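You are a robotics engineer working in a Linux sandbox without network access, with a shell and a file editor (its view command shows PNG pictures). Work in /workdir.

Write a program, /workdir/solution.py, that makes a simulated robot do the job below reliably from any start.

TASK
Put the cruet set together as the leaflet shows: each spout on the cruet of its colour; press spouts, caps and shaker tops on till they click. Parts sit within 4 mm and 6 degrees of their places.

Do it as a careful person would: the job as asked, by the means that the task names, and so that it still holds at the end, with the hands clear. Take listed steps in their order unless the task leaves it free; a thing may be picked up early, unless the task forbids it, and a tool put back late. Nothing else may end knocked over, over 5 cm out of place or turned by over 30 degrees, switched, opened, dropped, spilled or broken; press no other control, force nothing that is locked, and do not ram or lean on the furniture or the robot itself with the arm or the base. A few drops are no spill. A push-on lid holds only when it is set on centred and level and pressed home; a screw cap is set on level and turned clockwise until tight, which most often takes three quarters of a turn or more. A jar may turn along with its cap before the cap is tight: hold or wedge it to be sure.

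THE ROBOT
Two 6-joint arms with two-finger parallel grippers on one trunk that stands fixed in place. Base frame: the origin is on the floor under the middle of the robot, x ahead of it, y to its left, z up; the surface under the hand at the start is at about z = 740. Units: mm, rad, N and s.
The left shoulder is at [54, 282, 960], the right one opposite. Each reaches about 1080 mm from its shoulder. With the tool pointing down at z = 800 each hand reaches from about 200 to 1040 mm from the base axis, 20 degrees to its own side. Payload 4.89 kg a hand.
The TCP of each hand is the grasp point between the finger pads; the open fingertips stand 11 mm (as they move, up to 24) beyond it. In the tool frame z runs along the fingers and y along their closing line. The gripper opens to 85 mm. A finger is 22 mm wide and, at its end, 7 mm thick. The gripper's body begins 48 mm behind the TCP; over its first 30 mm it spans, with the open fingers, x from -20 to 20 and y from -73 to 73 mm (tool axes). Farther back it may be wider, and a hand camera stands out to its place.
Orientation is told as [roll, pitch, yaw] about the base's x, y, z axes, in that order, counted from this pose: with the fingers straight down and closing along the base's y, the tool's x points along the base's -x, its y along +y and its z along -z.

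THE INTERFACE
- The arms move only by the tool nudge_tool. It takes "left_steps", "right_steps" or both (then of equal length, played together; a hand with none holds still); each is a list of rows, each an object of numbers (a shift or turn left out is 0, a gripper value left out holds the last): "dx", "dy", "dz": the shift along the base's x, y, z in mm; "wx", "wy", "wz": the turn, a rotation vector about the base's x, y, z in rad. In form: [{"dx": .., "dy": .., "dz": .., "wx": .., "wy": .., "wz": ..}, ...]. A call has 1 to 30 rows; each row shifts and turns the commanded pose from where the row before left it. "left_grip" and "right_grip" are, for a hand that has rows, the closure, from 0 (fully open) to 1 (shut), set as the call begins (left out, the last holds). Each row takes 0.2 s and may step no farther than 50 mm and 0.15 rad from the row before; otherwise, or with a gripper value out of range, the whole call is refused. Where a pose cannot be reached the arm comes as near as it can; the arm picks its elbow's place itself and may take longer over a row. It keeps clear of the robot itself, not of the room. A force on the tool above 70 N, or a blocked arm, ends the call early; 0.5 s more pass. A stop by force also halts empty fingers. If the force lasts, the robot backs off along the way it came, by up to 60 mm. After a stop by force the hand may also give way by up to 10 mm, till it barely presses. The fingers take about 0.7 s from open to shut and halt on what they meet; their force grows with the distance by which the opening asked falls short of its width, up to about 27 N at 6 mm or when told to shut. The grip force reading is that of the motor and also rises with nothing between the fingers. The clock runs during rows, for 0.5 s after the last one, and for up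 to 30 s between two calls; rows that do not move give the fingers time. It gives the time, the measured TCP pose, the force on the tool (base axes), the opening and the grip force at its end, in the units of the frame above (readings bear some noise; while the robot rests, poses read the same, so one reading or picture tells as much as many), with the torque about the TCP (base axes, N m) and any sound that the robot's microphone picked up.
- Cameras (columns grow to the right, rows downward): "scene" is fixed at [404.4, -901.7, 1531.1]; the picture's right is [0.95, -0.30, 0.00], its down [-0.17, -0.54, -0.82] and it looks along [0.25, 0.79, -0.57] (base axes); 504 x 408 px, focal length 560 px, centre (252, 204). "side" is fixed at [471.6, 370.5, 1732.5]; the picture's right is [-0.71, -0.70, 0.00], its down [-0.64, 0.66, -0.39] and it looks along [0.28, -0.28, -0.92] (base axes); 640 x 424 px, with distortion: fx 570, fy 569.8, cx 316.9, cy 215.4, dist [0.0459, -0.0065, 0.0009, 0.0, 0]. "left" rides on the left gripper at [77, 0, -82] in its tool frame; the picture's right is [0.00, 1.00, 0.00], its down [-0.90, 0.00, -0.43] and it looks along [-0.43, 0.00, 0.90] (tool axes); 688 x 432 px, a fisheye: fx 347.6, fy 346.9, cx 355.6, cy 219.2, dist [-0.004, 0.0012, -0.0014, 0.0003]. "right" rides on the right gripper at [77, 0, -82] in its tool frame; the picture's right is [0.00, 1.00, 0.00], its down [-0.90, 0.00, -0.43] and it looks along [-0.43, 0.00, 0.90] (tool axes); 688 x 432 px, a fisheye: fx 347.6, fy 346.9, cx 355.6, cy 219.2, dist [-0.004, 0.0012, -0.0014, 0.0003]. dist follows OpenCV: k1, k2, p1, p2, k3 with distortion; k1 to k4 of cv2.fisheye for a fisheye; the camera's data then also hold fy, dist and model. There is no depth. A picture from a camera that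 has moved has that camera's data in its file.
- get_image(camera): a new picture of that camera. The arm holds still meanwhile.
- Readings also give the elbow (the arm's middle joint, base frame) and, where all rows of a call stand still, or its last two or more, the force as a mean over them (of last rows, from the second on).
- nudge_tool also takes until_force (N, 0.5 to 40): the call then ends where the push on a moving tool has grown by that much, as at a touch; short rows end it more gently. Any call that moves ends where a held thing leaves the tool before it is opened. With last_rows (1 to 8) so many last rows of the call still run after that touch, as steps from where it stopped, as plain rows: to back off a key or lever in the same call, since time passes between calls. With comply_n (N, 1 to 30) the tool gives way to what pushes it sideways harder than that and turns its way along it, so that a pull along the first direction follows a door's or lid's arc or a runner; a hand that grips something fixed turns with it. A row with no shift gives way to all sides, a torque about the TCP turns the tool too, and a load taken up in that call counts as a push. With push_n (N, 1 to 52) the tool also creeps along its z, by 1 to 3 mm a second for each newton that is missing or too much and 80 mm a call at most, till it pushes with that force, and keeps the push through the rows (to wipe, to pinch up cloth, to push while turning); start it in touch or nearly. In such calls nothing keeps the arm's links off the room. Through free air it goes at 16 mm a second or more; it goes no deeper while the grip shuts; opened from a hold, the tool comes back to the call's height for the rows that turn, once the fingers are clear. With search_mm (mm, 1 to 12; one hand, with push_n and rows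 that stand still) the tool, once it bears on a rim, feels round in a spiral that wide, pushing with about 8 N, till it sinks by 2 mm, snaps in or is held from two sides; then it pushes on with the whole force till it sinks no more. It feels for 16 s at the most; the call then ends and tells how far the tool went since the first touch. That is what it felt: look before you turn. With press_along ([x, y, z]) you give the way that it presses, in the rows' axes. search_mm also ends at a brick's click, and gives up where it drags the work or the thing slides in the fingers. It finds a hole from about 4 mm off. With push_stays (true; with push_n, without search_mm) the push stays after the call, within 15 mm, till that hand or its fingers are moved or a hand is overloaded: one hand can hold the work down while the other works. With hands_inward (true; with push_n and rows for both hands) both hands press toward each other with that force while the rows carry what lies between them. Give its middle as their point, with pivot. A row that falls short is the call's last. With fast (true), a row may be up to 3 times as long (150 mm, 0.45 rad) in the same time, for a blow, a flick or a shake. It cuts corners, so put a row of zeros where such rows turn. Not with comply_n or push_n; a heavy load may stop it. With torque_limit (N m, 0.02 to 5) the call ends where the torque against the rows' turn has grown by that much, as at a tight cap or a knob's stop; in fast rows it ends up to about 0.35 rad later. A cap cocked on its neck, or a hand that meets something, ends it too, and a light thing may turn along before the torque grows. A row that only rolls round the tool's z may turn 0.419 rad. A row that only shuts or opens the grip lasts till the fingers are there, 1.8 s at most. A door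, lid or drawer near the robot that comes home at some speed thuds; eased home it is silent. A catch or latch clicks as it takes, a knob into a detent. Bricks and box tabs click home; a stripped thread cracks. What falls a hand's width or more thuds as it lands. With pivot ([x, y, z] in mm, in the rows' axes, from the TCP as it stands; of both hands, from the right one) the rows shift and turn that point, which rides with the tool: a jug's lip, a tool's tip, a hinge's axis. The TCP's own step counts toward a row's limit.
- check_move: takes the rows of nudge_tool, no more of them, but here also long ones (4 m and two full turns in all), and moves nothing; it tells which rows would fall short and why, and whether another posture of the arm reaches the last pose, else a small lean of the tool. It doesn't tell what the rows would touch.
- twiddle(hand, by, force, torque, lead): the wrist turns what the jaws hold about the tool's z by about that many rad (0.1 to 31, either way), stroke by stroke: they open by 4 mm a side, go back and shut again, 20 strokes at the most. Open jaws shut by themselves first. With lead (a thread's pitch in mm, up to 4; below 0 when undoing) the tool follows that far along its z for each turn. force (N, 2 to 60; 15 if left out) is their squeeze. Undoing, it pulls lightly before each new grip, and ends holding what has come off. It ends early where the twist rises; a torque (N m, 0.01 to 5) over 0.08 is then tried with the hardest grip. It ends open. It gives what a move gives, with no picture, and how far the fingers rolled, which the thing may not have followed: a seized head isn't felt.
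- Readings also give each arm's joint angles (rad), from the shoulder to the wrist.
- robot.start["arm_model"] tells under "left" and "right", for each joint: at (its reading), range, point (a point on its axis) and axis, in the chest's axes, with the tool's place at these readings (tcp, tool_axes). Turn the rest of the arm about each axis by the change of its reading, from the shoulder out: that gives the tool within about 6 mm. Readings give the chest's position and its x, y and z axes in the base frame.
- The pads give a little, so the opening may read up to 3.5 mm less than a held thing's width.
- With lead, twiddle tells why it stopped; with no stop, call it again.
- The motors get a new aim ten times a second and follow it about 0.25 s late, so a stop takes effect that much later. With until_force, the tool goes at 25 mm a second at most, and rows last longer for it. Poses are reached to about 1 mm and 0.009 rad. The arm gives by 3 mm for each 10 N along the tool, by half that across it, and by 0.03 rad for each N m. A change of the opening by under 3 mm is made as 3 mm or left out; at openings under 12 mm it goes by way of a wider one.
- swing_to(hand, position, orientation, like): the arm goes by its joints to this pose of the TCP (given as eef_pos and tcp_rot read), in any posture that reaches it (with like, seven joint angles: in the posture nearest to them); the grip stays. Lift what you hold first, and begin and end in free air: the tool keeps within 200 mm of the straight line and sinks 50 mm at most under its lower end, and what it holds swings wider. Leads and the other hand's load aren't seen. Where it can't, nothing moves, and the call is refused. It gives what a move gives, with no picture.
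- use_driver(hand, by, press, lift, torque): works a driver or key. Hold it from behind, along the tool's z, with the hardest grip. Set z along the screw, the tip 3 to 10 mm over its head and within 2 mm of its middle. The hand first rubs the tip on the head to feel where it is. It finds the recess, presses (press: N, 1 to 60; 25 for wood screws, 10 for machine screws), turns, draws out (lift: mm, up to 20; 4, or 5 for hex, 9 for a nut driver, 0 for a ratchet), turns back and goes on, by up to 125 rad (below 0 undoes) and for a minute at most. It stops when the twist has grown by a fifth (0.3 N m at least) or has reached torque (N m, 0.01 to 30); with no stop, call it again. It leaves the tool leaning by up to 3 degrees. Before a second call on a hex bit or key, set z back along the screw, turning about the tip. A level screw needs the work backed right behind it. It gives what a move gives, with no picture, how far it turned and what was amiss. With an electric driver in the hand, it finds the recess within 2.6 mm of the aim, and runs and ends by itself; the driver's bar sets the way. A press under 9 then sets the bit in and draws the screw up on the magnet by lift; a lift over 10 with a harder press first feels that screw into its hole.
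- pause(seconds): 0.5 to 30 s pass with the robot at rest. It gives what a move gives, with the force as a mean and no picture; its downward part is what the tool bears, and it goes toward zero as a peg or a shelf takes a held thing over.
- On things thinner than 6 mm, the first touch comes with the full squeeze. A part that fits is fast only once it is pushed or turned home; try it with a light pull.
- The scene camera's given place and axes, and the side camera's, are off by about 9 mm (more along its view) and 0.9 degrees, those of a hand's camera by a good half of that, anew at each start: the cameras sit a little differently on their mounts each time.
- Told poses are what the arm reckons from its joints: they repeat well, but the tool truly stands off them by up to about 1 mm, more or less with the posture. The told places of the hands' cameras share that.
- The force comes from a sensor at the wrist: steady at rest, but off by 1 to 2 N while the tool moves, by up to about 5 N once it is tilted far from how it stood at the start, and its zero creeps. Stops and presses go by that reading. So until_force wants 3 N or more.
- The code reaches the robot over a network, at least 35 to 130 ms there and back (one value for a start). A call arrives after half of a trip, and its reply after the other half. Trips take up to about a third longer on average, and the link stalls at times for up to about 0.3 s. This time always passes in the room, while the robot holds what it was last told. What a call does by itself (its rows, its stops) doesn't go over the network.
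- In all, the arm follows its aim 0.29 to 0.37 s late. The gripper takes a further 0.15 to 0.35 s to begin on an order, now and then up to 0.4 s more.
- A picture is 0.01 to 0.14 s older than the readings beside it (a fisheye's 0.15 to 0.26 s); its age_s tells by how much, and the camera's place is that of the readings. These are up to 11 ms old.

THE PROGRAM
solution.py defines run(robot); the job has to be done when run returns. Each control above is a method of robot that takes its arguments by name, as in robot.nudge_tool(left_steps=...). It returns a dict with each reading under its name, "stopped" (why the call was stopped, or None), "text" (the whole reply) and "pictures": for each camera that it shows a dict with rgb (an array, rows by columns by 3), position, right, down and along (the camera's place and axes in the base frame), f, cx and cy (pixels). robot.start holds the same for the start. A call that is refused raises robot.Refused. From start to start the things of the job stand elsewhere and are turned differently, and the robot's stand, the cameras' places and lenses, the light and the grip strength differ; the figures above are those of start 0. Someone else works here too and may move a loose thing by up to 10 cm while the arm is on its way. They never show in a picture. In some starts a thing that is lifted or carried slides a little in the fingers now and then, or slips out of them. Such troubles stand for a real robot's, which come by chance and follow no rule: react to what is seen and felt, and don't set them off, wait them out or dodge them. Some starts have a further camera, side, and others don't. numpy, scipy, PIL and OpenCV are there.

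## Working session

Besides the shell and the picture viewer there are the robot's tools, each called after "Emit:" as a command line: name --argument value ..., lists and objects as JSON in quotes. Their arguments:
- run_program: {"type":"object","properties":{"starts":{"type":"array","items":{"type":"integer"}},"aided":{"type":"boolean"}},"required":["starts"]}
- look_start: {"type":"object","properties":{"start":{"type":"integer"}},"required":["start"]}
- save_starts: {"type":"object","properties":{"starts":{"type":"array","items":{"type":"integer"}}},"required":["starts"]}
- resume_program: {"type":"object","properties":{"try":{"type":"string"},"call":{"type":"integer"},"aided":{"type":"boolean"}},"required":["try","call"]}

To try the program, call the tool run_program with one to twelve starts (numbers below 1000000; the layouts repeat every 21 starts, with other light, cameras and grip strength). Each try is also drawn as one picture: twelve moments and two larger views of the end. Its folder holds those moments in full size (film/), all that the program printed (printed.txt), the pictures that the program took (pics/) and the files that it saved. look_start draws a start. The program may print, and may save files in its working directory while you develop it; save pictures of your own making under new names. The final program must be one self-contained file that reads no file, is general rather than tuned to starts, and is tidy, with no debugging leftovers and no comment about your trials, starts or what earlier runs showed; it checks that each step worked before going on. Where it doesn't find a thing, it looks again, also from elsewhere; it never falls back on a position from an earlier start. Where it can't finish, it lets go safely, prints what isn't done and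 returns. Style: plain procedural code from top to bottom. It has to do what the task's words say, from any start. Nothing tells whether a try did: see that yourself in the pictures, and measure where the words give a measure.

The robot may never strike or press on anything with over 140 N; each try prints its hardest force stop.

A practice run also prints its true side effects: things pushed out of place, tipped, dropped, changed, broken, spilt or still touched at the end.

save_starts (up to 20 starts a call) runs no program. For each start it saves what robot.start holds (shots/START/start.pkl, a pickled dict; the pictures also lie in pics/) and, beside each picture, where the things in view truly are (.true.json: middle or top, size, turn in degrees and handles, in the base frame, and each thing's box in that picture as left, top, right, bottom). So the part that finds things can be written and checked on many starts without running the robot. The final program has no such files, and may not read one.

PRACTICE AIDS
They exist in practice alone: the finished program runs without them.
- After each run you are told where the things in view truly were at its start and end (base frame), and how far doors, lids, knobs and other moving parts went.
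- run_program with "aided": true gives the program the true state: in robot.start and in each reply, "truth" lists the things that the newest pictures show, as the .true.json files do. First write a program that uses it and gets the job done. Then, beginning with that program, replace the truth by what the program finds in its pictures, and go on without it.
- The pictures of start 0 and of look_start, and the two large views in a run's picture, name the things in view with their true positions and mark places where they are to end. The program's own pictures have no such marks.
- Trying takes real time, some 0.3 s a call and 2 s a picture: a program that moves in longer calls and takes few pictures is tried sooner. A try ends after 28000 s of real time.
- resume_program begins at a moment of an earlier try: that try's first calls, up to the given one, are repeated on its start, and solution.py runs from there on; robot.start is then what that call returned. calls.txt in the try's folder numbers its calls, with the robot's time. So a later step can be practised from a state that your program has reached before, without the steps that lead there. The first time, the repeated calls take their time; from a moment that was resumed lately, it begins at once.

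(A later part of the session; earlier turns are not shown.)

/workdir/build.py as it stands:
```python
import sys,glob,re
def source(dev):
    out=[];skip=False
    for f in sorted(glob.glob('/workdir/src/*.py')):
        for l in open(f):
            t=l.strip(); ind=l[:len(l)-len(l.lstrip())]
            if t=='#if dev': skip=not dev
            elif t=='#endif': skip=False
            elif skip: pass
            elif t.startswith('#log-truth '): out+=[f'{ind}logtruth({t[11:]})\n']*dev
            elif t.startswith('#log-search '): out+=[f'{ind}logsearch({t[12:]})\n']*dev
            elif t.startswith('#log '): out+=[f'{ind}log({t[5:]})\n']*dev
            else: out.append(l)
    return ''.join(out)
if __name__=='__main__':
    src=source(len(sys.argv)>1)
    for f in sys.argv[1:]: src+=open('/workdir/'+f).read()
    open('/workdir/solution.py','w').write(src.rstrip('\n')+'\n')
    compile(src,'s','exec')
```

```bash
cd /workdir && python3 build.py && wc -l solution.py && sed -n 1,420p solution.py
```

```text
1588 solution.py
"""Puts the cruet set together in the order of its leaflet, with one arm and that arm's hand camera."""
import cv2
import numpy as np
from scipy.optimize import least_squares, linear_sum_assignment
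from scipy.spatial.transform import Rotation

# Heights in the base frame (mm).
TABLE = 740.0
TRAY_FLOOR = TABLE + 4
STAND_FLOOR = TABLE + 12

# The leaflet: the cell of each bottle in the stand, and for each step the part, what carries it and its foot there.
CELLS = {'brown': (-56, 28), 'black': (0, 28), 'blue': (56, 28),
         'yellow': (-56, -28), 'white': (0, -28), 'red': (56, -28)}
SHAKERS, CRUETS = ('black', 'white'), ('brown', 'blue', 'yellow', 'red')
STEPS = ([dict(name=f'short divider {k + 1}', shape='short', on='stand', foot=(x, 0, 12), yaw=np.pi / 2)
          for k, x in enumerate((-28, 28))]
         + [dict(name='long divider', shape='long', on='stand', foot=(0, 0, 12))]
         + [dict(name=f'{c} bottle', shape='bottle', colour=c, on='stand', foot=(*CELLS[c], 12)) for c in SHAKERS]
         + [dict(name=f'{c} shaker top', shape='top', on=f'{c} bottle', foot=(0, 0, 76)) for c in SHAKERS]
         + [dict(name=f'{c} bottle', shape='bottle', colour=c, on='stand', foot=(*CELLS[c], 12)) for c in CRUETS]
         + [dict(name=f'{c} spout', shape='spout', colour=c, on=f'{c} bottle', foot=(0, 0, 76)) for c in CRUETS]
         + [dict(name=f'{c} spout cap', shape='cap', on=f'{c} spout', foot=(0, 0, 22)) for c in CRUETS])
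# Colours as the logarithms of red to green, of blue to green and of brightness to that of the whole picture.
COLOURS = {'black': (0, 0, -0.6), 'white': (0, 0, 0.65), 'brown': (0.33, -0.18, -0.45), 'red': (0.95, -0.06, -0.1),
           'yellow': (0.15, -0.9, 0.35), 'blue': (-0.4, 0.42, 0.1)}
HUES = {'short': (0.43, -0.37), 'long': (0.43, -0.37), 'top': (0, 0), 'cap': (0, 0)}
# For each part: the fingertips' height over its foot, its width there, the opening to come with, how deep it goes in.
GRIPS = {'short': (21, 6, 22, 34), 'long': (21, 6, 22, 34), 'bottle': (67, 33.6, 47, 34),
         'top': (1.5, 35.7, 46, 12), 'spout': (1.5, 35.7, 46, 12), 'cap': (1.5, 16, 27, 10)}
DIVIDERS, LIDS = ('short', 'long'), ('top', 'spout', 'cap')
TRAYS = {'teal': ('bottle', 'spout'), 'grey': ('long', 'short', 'top', 'cap')}

# A shape is a stack of solids (foot, top, half length, half width, corner radius) over the middle of its foot.
SOLIDS = {
    'stand': [(0, 46, 93, 65, 0)],
    'tray': [(0, 12, 130, 150, 18)],
    'easel': [(0, 100, 260, 130, 0), (100, 200, 260, 90, 0), (200, 330, 260, 50, 0)],
    'short': [(0, 34, 56, 3, 0)],
    'long': [(0, 34, 84, 3, 0)],
    'bottle': [(1.3, 59, 23, 23, 2.5), (59, 76.2, 16.6, 16.6, 16.6), (76.2, 88, 12.8, 12.8, 12.8)],
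    'spout': [(0, 14.5, 18, 18, 18), (14.5, 22, 8, 8, 8), (22, 31, 4, 4, 4)],
    'top': [(0, 14.5, 18, 18, 18)],
    'cap': [(0, 14.6, 8.1, 8.1, 8.1)],
}
HOLLOWS = {'stand': (12, 60, 81, 53, 0), 'tray': (4, 30, 126, 146, 14)}
# Further level lines (height, half length, half width, corner radius) that show on a shape.
LINES = {'stand': [(46, 81, 53, 0)], 'bottle': [(88, 10.4, 10.4, 10.4)],
         'spout': [(32, 1.3, 1.3, 1.3), (0, 14.3, 14.3, 14.3)], 'top': [(16, 16.6, 16.6, 16.6), (0, 14.3, 14.3, 14.3)],
         'cap': [(16, 6.8, 6.8, 6.8), (0, 4.2, 4.2, 4.2)]}
# The sides of the dividers' notches (place along the divider, foot, top).
NOTCHES = {'short': [(x, 17, 34) for x in (-3.5, 3.5)], 'long': [(x, 0, 17) for x in (-31.5, -24.5, 24.5, 31.5)]}
# The angles by which a fallen part may be tipped over, and turned about its own axis or, a divider, sloped.
TIPS = {**{divider: [(0, 0), (1.57, 0), (0, 0.33), (1.57, 0.33)] for divider in DIVIDERS},
        'bottle': [(0, 0), (0.4, 0), (1.1, 0), (1.1, 0.78), (1.57, 0), (1.57, 0.78), (1.9, 0)],
        **{lid: [(angle, 0) for angle in (0, 0.7, 1.57, 2.31, np.pi)] for lid in LIDS}}
# The lines by which a shape is first spotted, and the turn after which it looks the same (0 if it is round).
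MARKS = {'stand': [(46, 93, 65, 0), (46, 81, 53, 0)], 'tray': [(12, 130, 150, 18)], 'short': [(34, 56, 3, 0)],
         'long': [(34, 84, 3, 0)], 'bottle': [(88, 13.3, 13.3, 13.3), (88, 10.3, 10.3, 10.3)],
         'spout': [(15, 17.8, 17.8, 17.8)], 'top': [(15, 17.5, 17.5, 17.5)], 'cap': [(15, 7.7, 7.7, 7.7)]}
FLAT_MARKS = {'short': [(6, 56, 17, 0)], 'long': [(6, 84, 17, 0)]}
FACES = {'bottle': [(65, 20, 20, 4), (65, 18.5, 18.5, 8), (76.5, 15.3, 15.3, 15.3), (71, 17, 17, 17), (82, 14, 14, 14)],
         'spout': [(16, r, r, r) for r in (11, 13, 15)], 'top': [(16, r, r, r) for r in (5, 11, 14)],
         'cap': [(16, r, r, r) for r in (2, 5)], 'short': [(34, 50, 1, 0)], 'long': [(34, 78, 1, 0)]}
PERIOD = {'stand': np.pi, 'tray': np.pi, 'short': np.pi, 'long': np.pi, 'bottle': np.pi / 2,
          'spout': 0, 'top': 0, 'cap': 0}

UP = np.array([0.0, 0.0, 1.0])
POINTING_DOWN = np.diag([-1.0, 1.0, -1.0])
PARKING = np.array([320.0, -560.0, 1200.0])
CHEST_CLEARANCE = 260.0
HANDOVER = np.array([450.0, 0.0, 1120.0])
CAMERA_PLACE = np.array([77.0, 0.0, -82.0])
CAMERA_AXES = Rotation.from_euler('xz', [-25.47, 90], degrees=True).as_matrix()

state = {}


def turn(vector):
    return Rotation.from_rotvec(vector).as_matrix()


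def spin(yaw):
    return turn([0, 0, yaw])


def heading(yaw):
    return np.array([np.cos(yaw), np.sin(yaw), 0.0])


def yaw_of(axes):
    return np.arctan2(axes[1, 0], axes[0, 0])


def tool_axes(yaw, pitch=0.0, roll=0.0):
    return Rotation.from_euler('xyz', [roll, pitch, yaw]).as_matrix() @ POINTING_DOWN


def at_height(point, z):
    return np.array([point[0], point[1], z], float)


def apart(a, b):
    return np.hypot(a[0] - b[0], a[1] - b[1])


def fingertip(width):
    """How far the fingertips stand beyond the TCP at this opening."""
    return np.interp(width, [0, 9, 17, 34, 43, 51, 69, 85], [24, 24.6, 24.4, 23.3, 22.4, 20.8, 17, 11])


def hand_boxes(width):
    """The fingers and their links as boxes in the tool frame: (x from, x to, y from, y to, z from, z to)."""
    gap, tip = width / 2, fingertip(width)
    boxes = [(-11.5, 11.5, gap - 0.3, gap + 8, tip - 39, tip + 0.3), (-14, 14, gap + 6, gap + 16, tip - 48, tip - 12),
             (-20, 20, min(gap + 2, 22), gap + 40, -62, tip - 46)]
    return boxes + [(a, b, -d, -c, e, f) for a, b, c, d, e, f in boxes]


def thing(shape, place, axes, **more):
    return dict(shape=shape, place=np.array(place, float), axes=axes, **more)


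def upright(item):
    return item['axes'][2, 2] > 0.9


def height_of(shape):
    return SOLIDS[shape][-1][1]


def middle_of(item):
    return item['place'] + item['axes'][:, 2] * height_of(item['shape']) / 2


def radius_of(shape):
    """The radius of a ball round the shape's middle that holds all of it."""
    _, _, a, b, corner = SOLIDS[shape][0]
    return np.hypot(np.hypot(a - corner, b - corner) + corner, height_of(shape) / 2)


def tipped(shape, middle, angle, twist=0.0):
    """A part that is tipped over by this angle: a divider onto its face, the others about the base's y axis."""
    axes = turn([0, twist, 0]) @ turn([angle, 0, 0]) if shape in DIVIDERS else turn([0, angle, 0]) @ spin(twist)
    return thing(shape, middle - axes[:, 2] * height_of(shape) / 2, axes)


def upside_down(item):
    return dict(item, place=2 * middle_of(item) - item['place'], axes=item['axes'] @ turn([0, np.pi, 0]))


def solid_distance(solid, points):
    foot, top, a, b, radius = solid
    dx, dy, z = np.abs(points[..., 0]) - a + radius, np.abs(points[..., 1]) - b + radius, points[..., 2]
    across = np.hypot(np.maximum(dx, 0), np.maximum(dy, 0)) + np.minimum(np.maximum(dx, dy), 0) - radius
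    return np.maximum(across, np.maximum(foot - z, z - top))


def distance_to(item, points):
    """How far points lie outside a thing."""
    points = (points - item['place']) @ item['axes']
    distance = np.min([solid_distance(solid, points) for solid in SOLIDS[item['shape']]], axis=0)
    if item['shape'] in HOLLOWS:
        distance = np.maximum(distance, -solid_distance(HOLLOWS[item['shape']], points))
    return distance


def beside(item, points):
    """How far points lie outside an upright thing, seen from above."""
    return solid_distance((-np.inf, np.inf, *SOLIDS[item['shape']][0][2:]), (points - item['place']) @ item['axes'])


# ---------------------------------------------------------------- pictures

def with_strong_hues(rgb):
    """A smoothed picture in which a change of hue counts for more than a shadow."""
    grey = rgb.mean(2, keepdims=True, dtype=np.float32)
    return cv2.GaussianBlur(grey, (0, 0), 0.7)[..., None] + 2.5 * cv2.GaussianBlur(rgb - grey, (0, 0), 1.0)


def make_view(picture, tcp, width):
    """A hand camera's picture together with the pose of the tool that it was taken from."""
    told = np.array([picture['right'], picture['down'], picture['along']]).T
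    view = dict(picture, tcp=np.array(tcp, float), tool=Rotation.from_matrix(told).as_matrix() @ CAMERA_AXES.T)
    view.update(image=with_strong_hues(picture['rgb']), opening=width)
    return mounted(view, state['mount'])


def mounted(view, mount):
    """The view with the camera's shift and turn on its mount taken into account."""
    return dict(view, eye=view['tcp'] + view['tool'] @ (CAMERA_PLACE + CAMERA_AXES @ mount[:3]),
                axes=view['tool'] @ CAMERA_AXES @ turn(mount[3:]))


def project(view, points):
    seen = (points - view['eye']) @ view['axes']
    radius = np.hypot(seen[..., 0], seen[..., 1]) + 1e-9
    angle = np.arctan2(radius, seen[..., 2])
    scale = angle * np.polyval([*view['dist'][3::-1], 1], angle ** 2) / radius
    return seen[..., :2] * scale[..., None] * [view['f'], view['fy']] + [view['cx'], view['cy']]


def on_sight(view, point, z):
    """The point at this height that shows at the same pixel as the given one."""
    return view['eye'] + (point - view['eye']) * (z - view['eye'][2]) / (point[2] - view['eye'][2])


def sample(image, pixels):
    flat = pixels.reshape(-1, 2).astype(np.float32)
    grid = np.resize(flat, (len(flat) // 1000 + 1, 1000, 2))
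    values = cv2.remap(image, grid, None, cv2.INTER_LINEAR)
    return values.reshape(-1, *image.shape[2:])[:len(flat)].reshape(*pixels.shape[:-1], *image.shape[2:])


def clear_mask(view):
    """1 where the picture shows the room, 0 on its border, outside the lens and on the robot's own fingers."""
    if 'clear' not in view:
        rows, columns = view['rgb'].shape[:2]
        mask = np.zeros((rows, columns), np.uint8)
        cv2.circle(mask, (int(view['cx']), int(view['cy'])), int(view['f'] * 1.02), 1, -1)
        mask[:4] = mask[-4:] = 0
        mask[:, :4] = mask[:, -4:] = 0
        for box in hand_boxes(view['opening']):
            corners = np.array([[x, y, z] for x in box[:2] for y in box[2:4] for z in box[4:]])
            pixels = project(view, view['tcp'] + corners @ view['tool'].T)
            cv2.fillConvexPoly(mask, cv2.convexHull(np.round(pixels).astype(np.int32)), 0)
        view['clear'] = mask.astype(np.float32)
    return view['clear']


# ---------------------------------------------------------------- fitting shapes to edges

def ring(z, a, b, radius, step):
    """Points round a level rectangle with rounded corners, and the direction of the line at each."""
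    pieces = []
    for k, (x, y) in enumerate(((a, b), (b, a), (a, b), (b, a))):
        quarter = spin(k * np.pi / 2).T
        if y > radius:
            points, ways = segment(np.array([x, radius - y, z]), np.array([x, y - radius, z]), step)
            pieces.append((points @ quarter, ways @ quarter))
        if radius > 0:
            count = max(4 if x == radius else 1, int(radius * np.pi / 2 / step))
            angles = (np.arange(count) + 0.5) * np.pi / 2 / count
            c, s = np.cos(angles), np.sin(angles)
            points = np.c_[x - radius + radius * c, y - radius + radius * s, 0 * c + z]
            pieces.append((points @ quarter, np.c_[-s, c, 0 * c] @ quarter))
    return joined(pieces)


def segment(p, q, step):
    length = np.linalg.norm(q - p)
    along = np.linspace(min(2.5, length / 4), length - min(2.5, length / 4), max(4, int(length / step)))
    way = (q - p) / length
    return p + along[:, None] * way, np.tile(way, (len(along), 1))


def joined(pieces):
    return np.vstack([p for p, _ in pieces]), np.vstack([t for _, t in pieces])


def rims_of(item):
    """Points on the upper and lower rims of a thing's solids."""
    points = joined([ring(z, *solid[2:], 4) for solid in SOLIDS[item['shape']] for z in solid[:2]])[0]
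    return item['place'] + points @ item['axes'].T


def in_sight(view, item, points, others):
    """Which of these points on a thing are hidden neither by itself, nor by other things, nor by the fingers."""
    rays = (view['eye'] - points) / np.linalg.norm(view['eye'] - points, axis=1)[:, None]
    way = (points[:, None] + rays[:, None] * np.r_[1:12:1.5, 12:150:3.5][:, None]).astype(np.float32)
    keep = (sample(clear_mask(view), project(view, points)) > 0.99) & (distance_to(item, way).min(1) > -0.15)
    sight = (view['eye'] - middle_of(item)) / np.linalg.norm(view['eye'] - middle_of(item))
    for other in others:
        aside = np.linalg.norm(np.cross(middle_of(other) - middle_of(item), sight))
        if keep.any() and aside < radius_of(item['shape']) + radius_of(other['shape']):
            keep[keep] = distance_to(other, way[keep][:, 1:]).min(1) > 0.7
    return keep


def outline(view, item, others=(), step=2.0):
    """The edges of a thing that the view can show: points and directions in the thing's own frame."""
    eye = (view['eye'] - item['place']) @ item['axes']
    pieces = [ring(*line, step) for line in LINES.get(item['shape'], [])]
    slant = np.hypot(*eye[:2]) / np.linalg.norm(eye)
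    angles = np.linspace(0, 2 * np.pi, 180, endpoint=False) + 0.01
    normals = np.c_[np.cos(angles), np.sin(angles)]
    foot, _, *size = SOLIDS[item['shape']][0]
    pieces.append(ring(foot, *size, step))
    for foot, top, a, b, radius in SOLIDS[item['shape']]:
        pieces.append(ring(top, a, b, radius, step))
        wall = np.sign(normals) * [a - radius, b - radius] + radius * normals
        facing = ((eye[:2] - wall) * normals).sum(1) > 0
        if slant > 0.2:
            pieces += [segment(np.r_[xy, foot], np.r_[xy, top], step / slant)
                       for xy in wall[facing != np.roll(facing, 1)]]
    if not upright(item):
        pieces += [segment(np.array([x, y, foot]), np.array([x, y, top]), step / 2)
                   for x, foot, top in NOTCHES.get(item['shape'], []) for y in (-3, 3)]
    points, ways = joined(pieces)
    keep = in_sight(view, item, item['place'] + points @ item['axes'].T, others)
    return points[keep], ways[keep]


def pixels_and_normals(view, points, ways):
    pixels = project(view, points)
    along = project(view, points + 0.3 * ways) - pixels
    along /= np.linalg.norm(along, axis=-1, keepdims=True) + 1e-9
    return pixels, along[..., ::-1] * [1, -1]


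def edge_strength(before, after):
    """From 0 to 1: how clear a step between two colours is."""
    step = np.linalg.norm(after - before, axis=-1) / (8 + 0.04 * np.linalg.norm(after + before, axis=-1))
    return step / (1 + step)


def nearest_edges(view, points, ways, reach):
    """For each point of an outline the best edge within reach (pixels): its pixel, normal and strength."""
    pixels, normals = pixels_and_normals(view, points, ways)
    offsets = np.arange(-reach - 1, reach + 1.01, 0.5)
    line = pixels[:, None] + offsets[:, None] * normals[:, None]
    along = (normals[:, ::-1] * [1, -1])[:, None]
    profile = sum(sample(view['image'], line + k * along) for k in (-1.2, 0, 1.2)) / 3
    slope = np.linalg.norm(profile[:, 2:] - profile[:, :-2], axis=2)
    peaks = (slope[:, 1:-1] >= slope[:, :-2]) & (slope[:, 1:-1] >= slope[:, 2:])
    strength = edge_strength(profile[:, :-4], profile[:, 4:]) * peaks
    best = np.argmax(strength * np.exp(-(offsets[2:-2] / reach) ** 2), axis=1)
    each = np.arange(len(points))
    a, b, c = (slope[each, best + k] for k in range(3))
    offset = offsets[best + 2] + 0.5 * np.clip((a - c) / (2 * (a - 2 * b + c) - 1e-6), -0.5, 0.5)
    return pixels + offset[:, None] * normals, normals, strength[each, best]


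def edge_score(view, item, points, ways, shifts=np.zeros(3), gap=1.0):
    """How well a thing's outline, or each shifted copy of it, lies on edges: on the whole and on its weakest side."""
    pixels, normals = pixels_and_normals(view, item['place'] + shifts[..., None, :] + points @ item['axes'].T,
                                         ways @ item['axes'].T)
    along = normals[..., ::-1] * [1, -1]
    image = view['image']
    across = edge_strength(sample(image, pixels - gap * normals), sample(image, pixels + gap * normals))
    grain = edge_strength(sample(image, pixels - gap * along), sample(image, pixels + gap * along))
    scores = (across - grain) * sample(clear_mask(view), pixels)
    half = np.r_[SOLIDS[item['shape']][0][2:4], height_of(item['shape']) / 2]
    x, y = np.delete(points / half - UP, np.abs(item['axes'][2]).argmax(), axis=1).T
    sides = np.argmax([x, -x, 0.99 * y, -0.99 * y], axis=0)
    means = [scores[..., sides == k].mean(-1) for k in range(4) if (sides == k).sum() >= 4]
    return 0.6 * scores.mean(-1) + 0.4 * np.min(means + [scores.mean(-1)], axis=0)


def fit(views, item, spread, others=(), frame=np.eye(3), reaches=(4, 2.5, 1.5)):
    """Lays a thing onto the edges in the views. spread: how far it may shift along and turn about the frame's axes."""
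    spread = np.array(spread, float)
    free = spread > 0
    pivot = item.get('pivot', middle_of(item))

    def posed(x):
        change = np.zeros(6)
        change[free] = x * spread[free]
        rotation = turn(frame @ change[3:])
        return pivot + frame @ change[:3] + rotation @ (item['place'] - pivot), rotation @ item['axes']

    outlines = [(view, *outline(view, item, others)) for view in views]
    outlines = [(view, points, ways) for view, points, ways in outlines if len(points) >= 12]
    if not outlines:
        return dict(item, score=0.0, count=0)
    x = np.zeros(free.sum())
    for reach in reaches:
        p, r = posed(x)
        edges, normals, strength = map(np.concatenate, zip(*[nearest_edges(view, p + points @ r.T, ways @ r.T, reach)
                                                             for view, points, ways in outlines]))

        def misses(y):
            q, s = posed(y)
            pixels = np.vstack([project(view, q + points @ s.T) for view, points, _ in outlines])
            return ((pixels - edges) * normals).sum(1)
        now = misses(x)
        slopes = np.array([misses(x + 1e-3 * e) - now for e in np.eye(len(x))]).T / 1e-3
        for _ in range(4):
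            weights = strength ** 2 / (1 + (now / (0.3 * reach)) ** 2)
            change = -np.linalg.solve(slopes.T * weights @ slopes + np.eye(len(x)), slopes.T * weights @ now + x)
            x, now = x + change, now + slopes @ change
    found = dict(item, place=posed(x)[0], axes=posed(x)[1], count=len(edges))
    scores = [edge_score(view, found, points, ways) for view, points, ways in outlines]
    return dict(found, score=float(min(scores) - 0.12 * (len(views) - len(outlines))))


def best_of(items):
    return max(items, key=lambda item: item['score'])


def ranked(items):
    return sorted(items, key=lambda item: -item['score'])


def search(view, item, radius, step, yaws=(0.0,), others=(), stretch=1):
    """The pose near this one, shifted and turned on the level, whose outline lies best on the edges."""
    grid = np.arange(-int(stretch * radius / step), int(stretch * radius / step) + 1) * step
    shifts = np.array([[x, y, 0] for x in grid for y in grid if np.hypot(x / stretch, y) <= radius + 1e-6])
    shifts = shifts @ spin(yaw_of(item['axes'])).T
    gap = max(1.0, 0.7 * step * view['f'] / np.linalg.norm(view['eye'] - item['place']))
    best = dict(item, score=-1.0)
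    for yaw in yaws:
        turned = dict(item, place=middle_of(item) + spin(yaw) @ (item['place'] - middle_of(item)),
                      axes=spin(yaw) @ item['axes'])
        points, ways = outline(view, turned, others, step=5.0 if item['shape'] in HOLLOWS else 2.5)
        if len(points) >= 10:
            scores = edge_score(view, turned, points, ways, shifts, gap)
            if scores.max() > best['score']:
                best = dict(turned, place=turned['place'] + shifts[scores.argmax()], score=scores.max())
    return best


def measure(view, item, radius=2, others=(), yaws=(0.0,)):
    """Finds a thing again within the radius of where it was, at the same height."""
    found = search(view, item, radius, 1.0 if radius < 8 else 2.0, yaws, others)
    return fit([view], found, [2, 2, 0, 0, 0, 0.05 if PERIOD[item['shape']] else 0], others)


def fit_mount(views, stand):
    """The camera's shift and turn on its mount, from views of the stand. Also gives the median miss in pixels."""
```

```bash
cd /workdir && sed -n 420,960p solution.py
```

```text
    """The camera's shift and turn on its mount, from views of the stand. Also gives the median miss in pixels."""
    x = np.r_[state['mount'], np.zeros(4)]
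    spread = np.r_[4, 4, 8, 0.01, 0.01, 0.01, 30, 30, 0.5, 0.3]

    def posed(y, lift=0):
        return dict(stand, place=stand['place'] + y[6:9] + lift * UP, axes=spin(y[9]) @ stand['axes'])

    def misses(y):
        p, r = posed(y)['place'], posed(y)['axes']
        return np.concatenate([((project(mounted(view, y[:6]), p + points @ r.T) - edges) * normals).sum(1) * strength
                               for view, (points, edges, normals, strength) in zip(views, outlines)] + [y / spread])

    for lifts, radius, yaws in ((np.arange(-16, 17, 4), 16, (-0.03, 0, 0.03)), ([0], 4, [0])):
        outlines = []
        for view in views:
            view = mounted(view, x[:6])
            own = best_of(search(view, posed(x, lift), radius, 2, yaws) for lift in lifts)
            own = fit([view], own, [5, 5, 5, 0.01, 0.01, 0.05])
            points, ways = outline(view, own)
            edges = nearest_edges(view, own['place'] + points @ own['axes'].T, ways @ own['axes'].T, 1.5)
            outlines.append((points, *edges))
        for scale in (5, 0.5):
            x = least_squares(misses, x, x_scale=spread, loss='soft_l1', f_scale=scale).x
    return x[:6], posed(x), np.median(np.abs(misses(x)))


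# ---------------------------------------------------------------- spotting things

def spot(view, shape, centre, half, count, within=None, marks=MARKS):
    """The likeliest poses of a shape on the level of the centre and up to half (mm) to its sides."""
    step = 2.5 if shape in HOLLOWS else 1.5
    size = cv2.getOptimalDFTSize(int(2 * (half + radius_of(shape)) / step))
    grid = (np.arange(size) - size // 2) * step
    level = centre + np.dstack([*np.meshgrid(grid, grid), np.zeros((size, size))])
    pixels = project(view, level + marks[shape][0][0] * UP)
    image = sample(view['image'], pixels)
    slopes = [cv2.Sobel(image, cv2.CV_32F, *order, scale=0.25) for order in ((1, 0), (0, 1))]
    doubled = ((slopes[0] + 1j * slopes[1]) ** 2).sum(2)
    contrast = np.sqrt(np.abs(doubled)) + 1e-3
    strength = contrast / (contrast + 8 + 0.08 * np.linalg.norm(image, axis=2))
    clear = cv2.erode(sample(clear_mask(view), pixels), np.ones((3, 3), np.uint8))
    spectrum = np.fft.fft2(doubled / contrast ** 2 * strength * clear)
    points, ways = joined([ring(*line, step / 2) for line in marks[shape]])
    _, a, b, corner = marks[shape][0]
    yaws = [0.0] if a == corner else np.arange(0, np.pi, 1.6 * step / max(a, b))
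    best, turns = np.full((size, size), -1.0), np.zeros((size, size))
    for yaw in yaws:
        cells = np.round(points @ spin(yaw).T / step).astype(int) % size
        pattern = np.zeros((size, size), np.complex64)
        np.add.at(pattern, (cells[:, 1], cells[:, 0]), -((ways[:, 0] + 1j * ways[:, 1]) * np.exp(1j * yaw)) ** 2)
        scores = np.fft.ifft2(spectrum * np.conj(np.fft.fft2(pattern))).real / len(points)
        turns[scores > best] = yaw
        best = np.maximum(best, scores)
    best[np.abs(level - centre).max(2) > half] = -1
    if within:
        best[beside(within, level) > -9] = -1
    if shape in HUES:
        hues = shades_in(view, cv2.blur(sample(view['rgb'], pixels), (3, 3)))[..., :2]
        best[np.linalg.norm(hues - HUES[shape], axis=-1) > 0.3] = -1
    found = []
    for _ in range(count):
        cell = np.unravel_index(best.argmax(), best.shape)
        found.append(thing(shape, level[cell], spin(turns[cell]), score=best[cell]))
        best[(np.abs((level - level[cell]) @ found[-1]['axes']) < [max(14, 0.8 * a), max(8, 0.8 * b), 1]).all(2)] = -1
    return found


def shades_in(view, rgb):
    red, green, blue = np.moveaxis(rgb + 1.0, -1, 0)
    brightness = (red + green + blue) / 3 / (np.median(view['rgb'].mean(2)) + 1)
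    return np.log(np.stack([red / green, blue / green, brightness], axis=-1))


def shade_gap(shade, other):
    return np.linalg.norm((shade - other) * [1, 1, 0.4], axis=-1)


def shade_of(views, item, others=()):
    """The colour of a thing's upper faces, which mirror the room least, or None if too little of them shows."""
    _, top, *size = SOLIDS[item['shape']][0]
    lines = FACES[item['shape']] if upright(item) else [(share * top, *size) for share in (0.2, 0.4, 0.6)]
    points = item['place'] + joined([ring(*line, 3) for line in lines])[0] @ item['axes'].T
    seen = [(view, points[in_sight(view, item, points, others)]) for view in views]
    shades = [shades_in(view, np.median(sample(view['rgb'], project(view, points)), axis=0))
              for view, points in seen if len(points) >= 8]
    return np.mean(shades, axis=0) if shades else None


def patch_scores(views, points, shade, size):
    """For points on level square grids: how clearly all views show a patch of this shade there. size is in cells."""
    scores = np.full(points.shape[:3], np.inf)
    for view in views:
        gaps = shade_gap(shades_in(view, cv2.GaussianBlur(view['rgb'], (0, 0), 1.0)), shade)
        likeness = np.float32(clear_mask(view) / (1 + (gaps / (0.12 + 0.25 * np.hypot(*shade[:2]))) ** 2))
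        scores = np.minimum(scores, [cv2.GaussianBlur(flat, (0, 0), size) - cv2.GaussianBlur(flat, (0, 0), 2.5 * size)
                                     for flat in sample(likeness, project(view, points))])
    return scores


# ---------------------------------------------------------------- moving

def reading(name):
    return np.array(state['reply'][f"{state['hand']}_{name}"], float)


def opening():
    return float(reading('gripper_width'))


def measured_pose():
    return reading('eef_pos'), Rotation.from_euler('xyz', reading('tcp_rot')).as_matrix() @ POINTING_DOWN


def posture(place, axes):
    """For a tool pose: the wrist's distance from the shoulder, the last joint's angle, the heading, the wrist's z."""
    side = 1 if state['hand'] == 'left' else -1
    wrist = place - 242 * axes[:, 2] - state['shoulder']
    bearing = np.arctan2(wrist[1], wrist[0]) + side * np.arcsin(min(1.0, 134 / np.hypot(*wrist[:2])))
    link = np.cross(axes[:, 2], heading(bearing + np.pi / 2))
    link /= np.linalg.norm(link)
    wrist = wrist - 100 * link
    roll = np.arctan2(np.cross(link, axes[:, 0]) @ axes[:, 2], -link @ axes[:, 0])
    return np.hypot(wrist @ heading(bearing), wrist[2]), roll, bearing, wrist[2] + state['shoulder'][2]


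def reachable(place, axes, farthest=802):
    """Whether the working arm gets to this pose and keeps clear of the table, the chest and the parked arm."""
    distance, roll, _, height = posture(place, axes)
    wrist = place - 242 * axes[:, 2]
    return (150 < distance < farthest and abs(roll) < 2.9 and height > TABLE + 145
            and min(place[0], wrist[0]) > CHEST_CLEARANCE - 30 and apart(wrist, PARKING) > 270)


def bearing_at(place):
    """The tool's yaw at which, pointing down at this place, the last joint is in the middle of its range."""
    return posture(at_height(place, 900), POINTING_DOWN)[2]


def send(rows, **options):
    """Plays rows of (shift, turn), keeping track of the pose, of clicks and of the held part. Tells whether all ran."""
    hand = state['hand']
    for first in range(0, len(rows), 30):
        part = rows[first:first + 30]
        steps = [dict(zip(('dx', 'dy', 'dz', 'wx', 'wy', 'wz'), map(float, row))) for row in part]
        state['reply'] = reply = state['robot'].nudge_tool(**{f'{hand}_steps': steps}, **options)
        sounds = ' '.join(line for line in reply['text'].split('\n') if line.startswith('heard'))
        state['clicked'] |= 'snap' in sounds or 'click' in sounds
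        if 'left the tool' in reply['text']:
            state['reply'] = state['robot'].pause(seconds=1.0)
        if state['held'] and opening() < 3:
            state['held'], state['last seen'] = None, at_height(reading('eef_pos'), TABLE)
        if reply['stopped'] or 'out of reach' in reply['text']:
            state['place'], state['axes'] = measured_pose()
            return False
        for row in part:
            state['place'], state['axes'] = state['place'] + row[:3], turn(row[3:]) @ state['axes']
    return True


def angles_of(place, axes):
    """The tool's roll, pitch and yaw, with the yaw counted so that the last joint stays within its range."""
    roll, pitch, yaw = Rotation.from_matrix(axes @ POINTING_DOWN).as_euler('xyz')
    middle = sum(posture(place, axes)[1:3])
    return np.array([roll, pitch, middle + (yaw - middle + np.pi) % (2 * np.pi) - np.pi])


def drawn_in(place, axes):
    """The place itself, or the nearest one toward the shoulder that the arm reaches with these axes."""
    inward = at_height(state['shoulder'] - place, 0) / apart(state['shoulder'], place)
    while posture(place, axes)[0] > 810 and apart(state['shoulder'], place) > 400:
        place = place + 3 * inward
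    return place


def rows_through(poses, step=45.0):
    """Rows that take the tool from its commanded pose through these poses in straight lines."""
    rows = []
    place, axes = state['place'], state['axes']
    for goal, goal_axes in poses:
        start, first, last = place, angles_of(place, axes), angles_of(goal, goal_axes)
        count = int(max(np.linalg.norm(goal - start) / step, np.linalg.norm(last - first) / 0.125)) + 1
        for s in np.arange(1, count + 1) / count:
            r = tool_axes(*(first + s * (last - first))[::-1])
            p = goal if s == 1 else drawn_in(start + s * (goal - start), r)
            row = np.r_[p - place, Rotation.from_matrix(r @ axes.T).as_rotvec()]
            pieces = int(max(np.linalg.norm(row[:3]) / 49, np.linalg.norm(row[3:]) / 0.148)) + 1
            rows += [row / pieces] * pieces
            place, axes = p, r
    return rows


def move(*poses, step=45.0, still=0, **options):
    """Moves through the poses and rests there for some rows. Tells whether it arrived."""
    arrived = send(rows_through(poses, step) + [np.zeros(6)] * still, **options)
    if arrived and still >= 2:
        place, axes = measured_pose()
        state['place'] = state['place'] + 0.6 * (place - state['place'])
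        state['axes'] = turn(0.5 * Rotation.from_matrix(axes @ state['axes'].T).as_rotvec()) @ state['axes']
    return arrived


def shift(by, **options):
    return move((state['place'] + by, state['axes']), **options)


def grip(width):
    """The option that sets the fingers to this opening as a move begins."""
    return {f"{state['hand']}_grip": float(np.clip(1 - width / 85.2, 0, 1))}


def set_opening(width):
    send([np.zeros(6)], **grip(width))


def look():
    """A picture from the hand camera. The arm has to be at rest."""
    picture = state['robot'].get_image(camera=state['hand'])['pictures'][state['hand']]
    return make_view(picture, reading('eef_pos'), opening())


def take_hand(hand):
    state['hand'] = hand
    model = state['robot'].start['arm_model'][hand]
    state['shoulder'] = np.array(state['robot'].start['chest position']) + model['point'][0]
    state['place'], state['axes'] = measured_pose()


def play_of(part):
    """The room to leave under a carried part, which may slide down between the pads."""
    return 24 if part['shape'] == 'bottle' else 14


def clear_height():
    """The TCP's height at which the fingers and what they hold pass over everything."""
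    top = max([TRAY_FLOOR + height_of('bottle')] + [part['place'][2] + height_of(part['shape']) for part in seated()])
    held = state['held']
    return top + (max(42, play_of(held) - (state['axes'] @ held['place'])[2]) if held else 44)


def travel(place, axes, height, **options):
    """Goes up to this height, over to the place and down to it."""
    start, start_axes = state['place'], state['axes']
    over = drawn_in(at_height(place, max(height, place[2])), axes)
    poses = [(over, axes)] + [(place, axes)] * bool(np.linalg.norm(over - place) > 1)
    if start[2] < height - 1:
        poses.insert(0, (drawn_in(at_height(start, height), start_axes), start_axes))
    return move(*poses, **options)


def look_at(target, distance, yaw=0.0, pitch=0.15):
    """A picture of the target from this far off, or from as near as the arm gets. yaw is counted from the arm's."""
    axes = tool_axes(bearing_at(target) + yaw, pitch)
    place = target - axes @ (CAMERA_PLACE + distance * np.array([-0.31, 0, 0.95]))
    height = clear_height()
    place = np.array([max(place[0], CHEST_CLEARANCE + max(0, 242 * axes[0, 2])), place[1], max(place[2], height)])
    travel(drawn_in(place, axes), axes, height, still=3, **({} if state['held'] else grip(85.2)))
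    return look()


# ---------------------------------------------------------------- what is where

def seated(stand=None):
    """The parts that are in the stand, in the base frame."""
    stand = stand or state['stand']
    return [dict(part, place=stand['place'] + stand['axes'] @ part['place'], axes=stand['axes'] @ part['axes'])
            for part in state['seated']]


def known(but=None):
    """All known things but this one."""
    items = [state['stand'], *state['trays'].values(), *seated(), *state['loose']]
    return [item for item in items
            if not but or item['shape'] != but['shape'] or apart(item['place'], but['place']) > 12]


def tray_under(place):
    return next((tray for tray in state['trays'].values() if beside(tray, place) < 0), None)


def on_floor(place):
    """The point under this place on the floor of the stand or of a tray, or on the table."""
    floor = STAND_FLOOR if beside(state['stand'], place) < 0 else TRAY_FLOOR if tray_under(place) else TABLE
    return at_height(place, state['stand']['place'][2] + floor - TABLE)


def rested(item):
    """The thing raised or lowered so that it rests on the floor under its middle."""
    return dict(item, place=item['place'] + (on_floor(middle_of(item))[2] - rims_of(item)[:, 2].min()) * UP)


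def find_stand(robot):
    """Finds the stand, beginning where the scene camera is aimed, and measures the hand camera's mount on it."""
    scene = robot.start['pictures']['scene']
    eye, along = np.array(scene['position'], float), np.array(scene['along'], float)
    aim = eye + along * (TABLE - eye[2]) / along[2]
    for aside, yaw in ((0, 0), (0, 1.2), (250, 0), (-250, 0), (500, 0), (-500, 0)):
        centre = aim + aside * heading(bearing_at(aim) + np.pi / 2)
        view = look_at(centre, 450, yaw)
        guesses = [search(view, dict(guess, place=guess['place'] + lift * UP), 10, 2, (-0.03, 0, 0.03))
                   for guess in spot(view, 'stand', centre, 330, 4) for lift in (-12, 0, 12)]
        stand = best_of(fit([view], guess, [5, 5, 5, 0, 0, 0.05]) for guess in guesses)
        if stand['score'] < 0.25:
            continue
        stand['place'] = at_height(stand['place'], TABLE)
        views = [look_at(stand['place'] + 40 * UP, 205, yaw, pitch)
                 for yaw, pitch in ((-1.8, 0), (-0.6, -0.35), (0, 0.1), (0.6, 0.35), (1.8, 0))]
        mount, stand, miss = fit_mount(views, stand)
        worst = min(measure(mounted(view, mount), stand)['score'] for view in views)
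        if miss < 0.3 and worst > 0.3:
            state['mount'], state['stand'] = mount, stand
            return True
    return False


def stand_from_afar(yaw):
    """The likeliest pose of the stand in a new view from farther off, the same way round as before."""
    old = state['stand']
    view = look_at(old['place'], 330, yaw)
    guesses = [dict(guess, axes=guess['axes'] @ spin(np.pi * (guess['axes'][:, 0] @ old['axes'][:, 0] < 0)))
               for guess in spot(view, 'stand', old['place'], 150, 5)]
    return best_of(measure(view, guess, 5, seated(guess) + in_hand(view), (-0.02, 0, 0.02))
                   for guess in guesses + [old])


def follow_stand(view):
    """Measures the stand in this view or, if it is not where it was, from farther off. Tells whether it was seen."""
    others = seated() + state['loose'] + in_hand(view)
    near = fit([view], state['stand'], [1, 1, 0, 0, 0, 0.01], others)
    moved = measure(view, state['stand'], 6, others, (-0.02, 0, 0.02))
    stand, needed = (near, 0.24) if near['score'] > 0.8 * moved['score'] else (moved, 0.28)
    for yaw in (0, 1.0, -1.0):
        if stand['score'] < needed:
            stand, needed = stand_from_afar(yaw), 0.25
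    if stand['score'] >= needed:
        state['stand'] = stand
    return stand['score'] >= needed


def redness(view, tray):
    """The logarithm of red to green on the greenest quarter of a tray's floor."""
    grid = np.linspace(-1, 1, 21)
    floor = np.array([[120 * x, 140 * y, 4] for x in grid for y in grid])
    pixels = project(view, tray['place'] + floor @ tray['axes'].T)
    red, green, _ = sample(view['rgb'], pixels[sample(clear_mask(view), pixels) > 0.99]).T + 1.0
    return np.percentile(np.log(red / green), 25)


def find_trays():
    """Finds the teal and the grey tray, which lie on opposite sides of the stand."""
    centre = state['stand']['place']
    trays = []
    for yaw, pitch in ((0, 0.15), (0.6, 0), (-0.6, 0), (1.5, 0.2)):
        view = look_at(centre, 480, yaw, pitch)
        guesses = [measure(view, guess, 8, yaws=(-0.02, 0, 0.02)) for guess in spot(view, 'tray', centre, 450, 8)]
        trays += [dict(tray, redness=redness(view, tray)) for tray in guesses
                  if tray['score'] > 0.22 and tray['count'] > 400 and 190 < apart(tray['place'], centre) < 430]
        pairs = [(teal, grey) for teal in trays for grey in trays if teal['redness'] < grey['redness'] - 0.15
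                 and apart(teal['place'], grey['place']) > 0.88 * sum(apart(t['place'], centre) for t in (teal, grey))]
        if pairs:
            teal, grey = max(pairs, key=lambda pair: sum(tray['score'] * tray['count'] for tray in pair))
            state['trays'].update(teal=teal, grey=grey)
            return


def lay_out_table():
    """Notes the middle of the work, with x pointing away from the robot, and the room of the leaflet behind it."""
    middle, yaw = state['stand']['place'], bearing_at(state['stand']['place'])
    if state['trays']:
        teal, grey = state['trays']['teal']['place'], state['trays']['grey']['place']
        back = np.cross(teal - grey, UP)
        back *= np.sign(back @ heading(yaw))
        middle, yaw = (teal + grey) / 2, np.arctan2(back[1], back[0])
    state['table'] = dict(place=middle, axes=spin(yaw))
    state['easel'] = thing('easel', middle + 315 * heading(yaw), spin(yaw + np.pi / 2))


def on_table(back, left):
    return state['table']['place'] + state['table']['axes'] @ [back, left, 0]


def follow_tray(name, views):
    """Measures a tray anew, near where it was or else anywhere in the first of these views."""
    old = state['trays'][name]
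    for guesses in ([old], spot(views[0], 'tray', old['place'], 130, 3)):
        tray = best_of(measure(view, guess, 8, state['loose'], (-0.03, 0, 0.03)) for view in views for guess in guesses)
        if tray['score'] > 0.25:
            state['trays'][name] = tray
            return


def still_wanted(shape):
    done = [part['name'] for part in state['seated']]
    return [step for step in STEPS if step['shape'] == shape and step['name'] not in done]


def crowded(part, others):
    """Whether another thing takes up the room of this one."""
    room = SOLIDS[part['shape']][0][3] - 2
    return any(distance_to(other, middle_of(part)) < room for other in others if other['shape'] != 'tray')


def upright_guesses(view, shape, centre):
    """Things of this shape that seem to stand near the centre, on a floor or on the stand's rim."""
    tray = tray_under(centre) if shape in DIVIDERS else None
    mark, stand, guesses = MARKS[shape][0][0], state['stand'], []
    for guess in spot(view, shape, on_floor(centre), 200, len(still_wanted(shape)) + 5, tray):
        place = on_sight(view, guess['place'] + mark * UP, on_floor(guess['place'])[2] + mark)
        guesses.append(dict(guess, place=on_floor(place)))
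    if apart(stand['place'], centre) < 150:
        guesses += spot(view, shape, stand['place'] + height_of('stand') * UP, 100, 3)
    return guesses


def standing(views, shape, centre):
    """Things of this shape that stand near the centre, lids perhaps upside down, and show alike in both views."""
    others, found = known(), []
    yaws = np.arange(0, np.pi / 2, 0.13) if shape == 'bottle' else [0.0]
    for view in views:
        for guess in upright_guesses(view, shape, centre):
            guess = measure(view, guess, 3, others, yaws)
            if shape in DIVIDERS:
                guess = measure(view, search(view, guess, 1, 1, others=others, stretch=45), 1, others)
            shade = shade_of(views, guess, others)
            if shade is None or crowded(guess, others) or np.hypot(*(shade[:2] - HUES.get(shape, shade[:2]))) > 0.3:
                continue
            for pose in [guess] + [upside_down(guess)] * (shape in ('top', 'cap')):
                fits = [fit([each], pose, [0.7, 0.7, 0, 0, 0, 0.01 * bool(PERIOD[shape])], others) for each in views]
                scores = [each['score'] for each in fits if each['count']] or [0]
                found.append(dict(pose, score=min(scores) - 0.12 * (len(scores) < 2), shade=shade))
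    on_tray, off_tray = {'long': (0.26, 0.26), 'cap': (0.17, 0.31)}.get(shape, (0.17, 0.22))
    return [part for part in found
            if part['score'] > (0.3 if not upright(part) else on_tray if tray_under(part['place']) else off_tray)]


def survey(centre, shapes, yaw=0.0):
    """Looks at a place from two sides and notes the parts of these shapes that stand there. Gives the views."""
    views = [look_at(centre, 310, yaw, 0.05), look_at(centre, 310, yaw + 0.9, 0.3)]
    for name, tray in state['trays'].items():
        if apart(tray['place'], centre) < 150:
            follow_tray(name, views)
    for shape in [shape for shape in shapes if still_wanted(shape)]:
        old, parts = [part for part in state['loose'] if part['shape'] == shape], []
        state['loose'] = [part for part in state['loose'] if part['shape'] != shape]
        for part in ranked(standing(views, shape, centre)):
            before = next((other for other in old if apart(other['place'], part['place']) < 15), part)
            if (upright(part) or not upright(before)) and not crowded(part, parts):
                parts.append(dict(part, shade=before['shade']))
        parts += [part for part in old if apart(part['place'], centre) > 170
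                  and all(apart(part['place'], other['place']) > 15 for other in parts)]
        colours = [step.get('colour') for step in still_wanted(shape)]
        costs = np.array([[(shade_gap(part['shade'], COLOURS[colour]) ** 2 if colour else 0) - 0.3 * part['score']
                           for colour in colours] for part in parts]).reshape(-1, len(colours))
        for k, c in zip(*linear_sum_assignment(np.minimum(costs, 0.4))):
            if costs[k, c] < 0.4:
                state['loose'].append(dict(parts[k], colour=colours[c]))
                state['shades'].setdefault((shape, colours[c]), parts[k]['shade'])
    return views


def patches(views, shape, shade, centre):
    """Places near the centre, low down or on the stand, that show a patch of this shade and hold no known thing."""
    size = {'cap': 6, 'top': 9, 'spout': 9, 'bottle': 17}.get(shape, 13)
    grid = np.arange(-200, 201, 2.5)
    ys, zs, xs = np.meshgrid(grid, np.arange(size, 125, 10), grid)
    points = at_height(centre, TABLE) + np.stack([xs, ys, zs], axis=-1)
    scores = patch_scores(views, points, shade, size / 2.5)
    scores[(zs > size + 25) & (beside(state['stand'], points) > 10)] = -1
    scores[(points - state['table']['place']) @ state['table']['axes'][:, 0] < -215] = -1
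    for other in known():
        near = np.linalg.norm(points - middle_of(other), axis=-1) < radius_of(other['shape'])
        scores[near] -= distance_to(other, points[near]) < 0
    places = []
    for _ in range(8 if shape == 'bottle' else 12):
        places.append(points[np.unravel_index(scores.argmax(), scores.shape)])
        scores[np.linalg.norm((points - places[-1]) * [1, 1, 0.5], axis=-1) < 2.5 * size] = -1
    return places


def lying_at(views, shape, shade, place):
    """The likeliest pose, of any kind, of a thing of this shape and shade near this place. Score 0 if there is none."""
    others, guesses, best = known(), [], dict(score=0.0)
    size, by_stand = radius_of(shape), beside(state['stand'], place) < 30
    step = np.clip(size / 9, 1.5, 4)
    for tip in TIPS[shape]:
        leaning = tip[1] if shape in DIVIDERS else np.sin(tip[0]) > 0.1
        span = 2 * np.pi if leaning else PERIOD[shape]
        low = middle_of(rested(tipped(shape, place, *tip)))[2]
        for z in [low] + [place[2]] * bool(by_stand and place[2] > low + 15):
            level = shape != 'bottle' and z == low and not tip[1]
            for view in views[:1 if shape in DIVIDERS else 2]:
                guess = dict(tipped(shape, on_sight(view, place, z), *tip), level=level)
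                guesses.append(search(view, guess, 0.4 * size + 5, step, np.arange(0, span + 0.01, 1.6 * step / size),
                                      others))
    guesses = ranked(guesses)[:5]
    for guess in guesses + [dict(guess, level=False) for guess in guesses if guess['level'] and shape in DIVIDERS]:
        spread = [5, 5, 1, 0.02, 0.02, 0.15] if guess['level'] else [5, 5, 5, 0.15, 0.15, 0.15]
        for reaches in ((9, 6), (6, 4), (4, 2.5, 1.5)):
            if shape in DIVIDERS:
                guess = search(views[0], guess, 1, 1, (0, np.pi), others, stretch=40)
            guess = fit(views, guess, spread, others, reaches=reaches)
        seen, rims = shade_of(views, guess, others), rims_of(guess)
        alike = seen is not None and shade_gap(seen, shade) < 0.25 + 0.25 * np.hypot(*shade[:2])
        free = (all(distance_to(other, rims).min() > -4 for other in others) and rims[:, 2].min() > TABLE - 4
                and beside(state['easel'], rims).min() > -60
                and not crowded(guess, [other for other in others if other['shape'] == shape or shape in DIVIDERS]))
        if alike and free and guess['score'] > best['score']:
            best = dict(guess, shade=shade)
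    return best


def find_fallen(views, kind, centre):
    """Looks for a part of this kind that lies near the centre, and notes it if a nearer look bears it out."""
    shape, shade, guesses = kind[0], state['shades'][kind], []
    places = patches(views, shape, shade, centre)
    if shape in DIVIDERS:
        flat = [guess for view in views for guess in spot(view, shape, on_floor(centre), 200, 2, marks=FLAT_MARKS)]
        high = [guess for view in views for guess in upright_guesses(view, shape, centre)
                if guess['place'][2] > STAND_FLOOR + 10]
        places = [guess['place'] + 3 * UP for guess in flat + high] + places[:4]
    for place in places:
        guesses.append(lying_at(views, shape, shade, place))
        if guesses[-1]['score'] > 0.32:
            break
    for guess in ranked(guess for guess in guesses if guess['score'] > 0.15)[:2]:
        near = [look_at(middle_of(guess), 200, yaw, pitch) for yaw, pitch in ((0, 0.25), (-0.8, -0.25), (0.8, -0.25))]
        part = lying_at(near, shape, shade, middle_of(guess))
        if part['score'] > (0.1 if shape == 'bottle' else 0.165):
            axes = spin(yaw_of(part['axes'])) if part['axes'][2, 2] > 0.995 else part['axes']
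            state['loose'].append(dict(part, axes=axes, colour=kind[1]))
            return


def kind_of(part):
    return part['shape'], part.get('colour')


def missing(kind):
    """Whether fewer loose parts of this kind are known than are still wanted."""
    wanted = sum(kind_of(step) == kind for step in still_wanted(kind[0]))
    return sum(kind_of(part) == kind for part in state['loose']) < wanted
```

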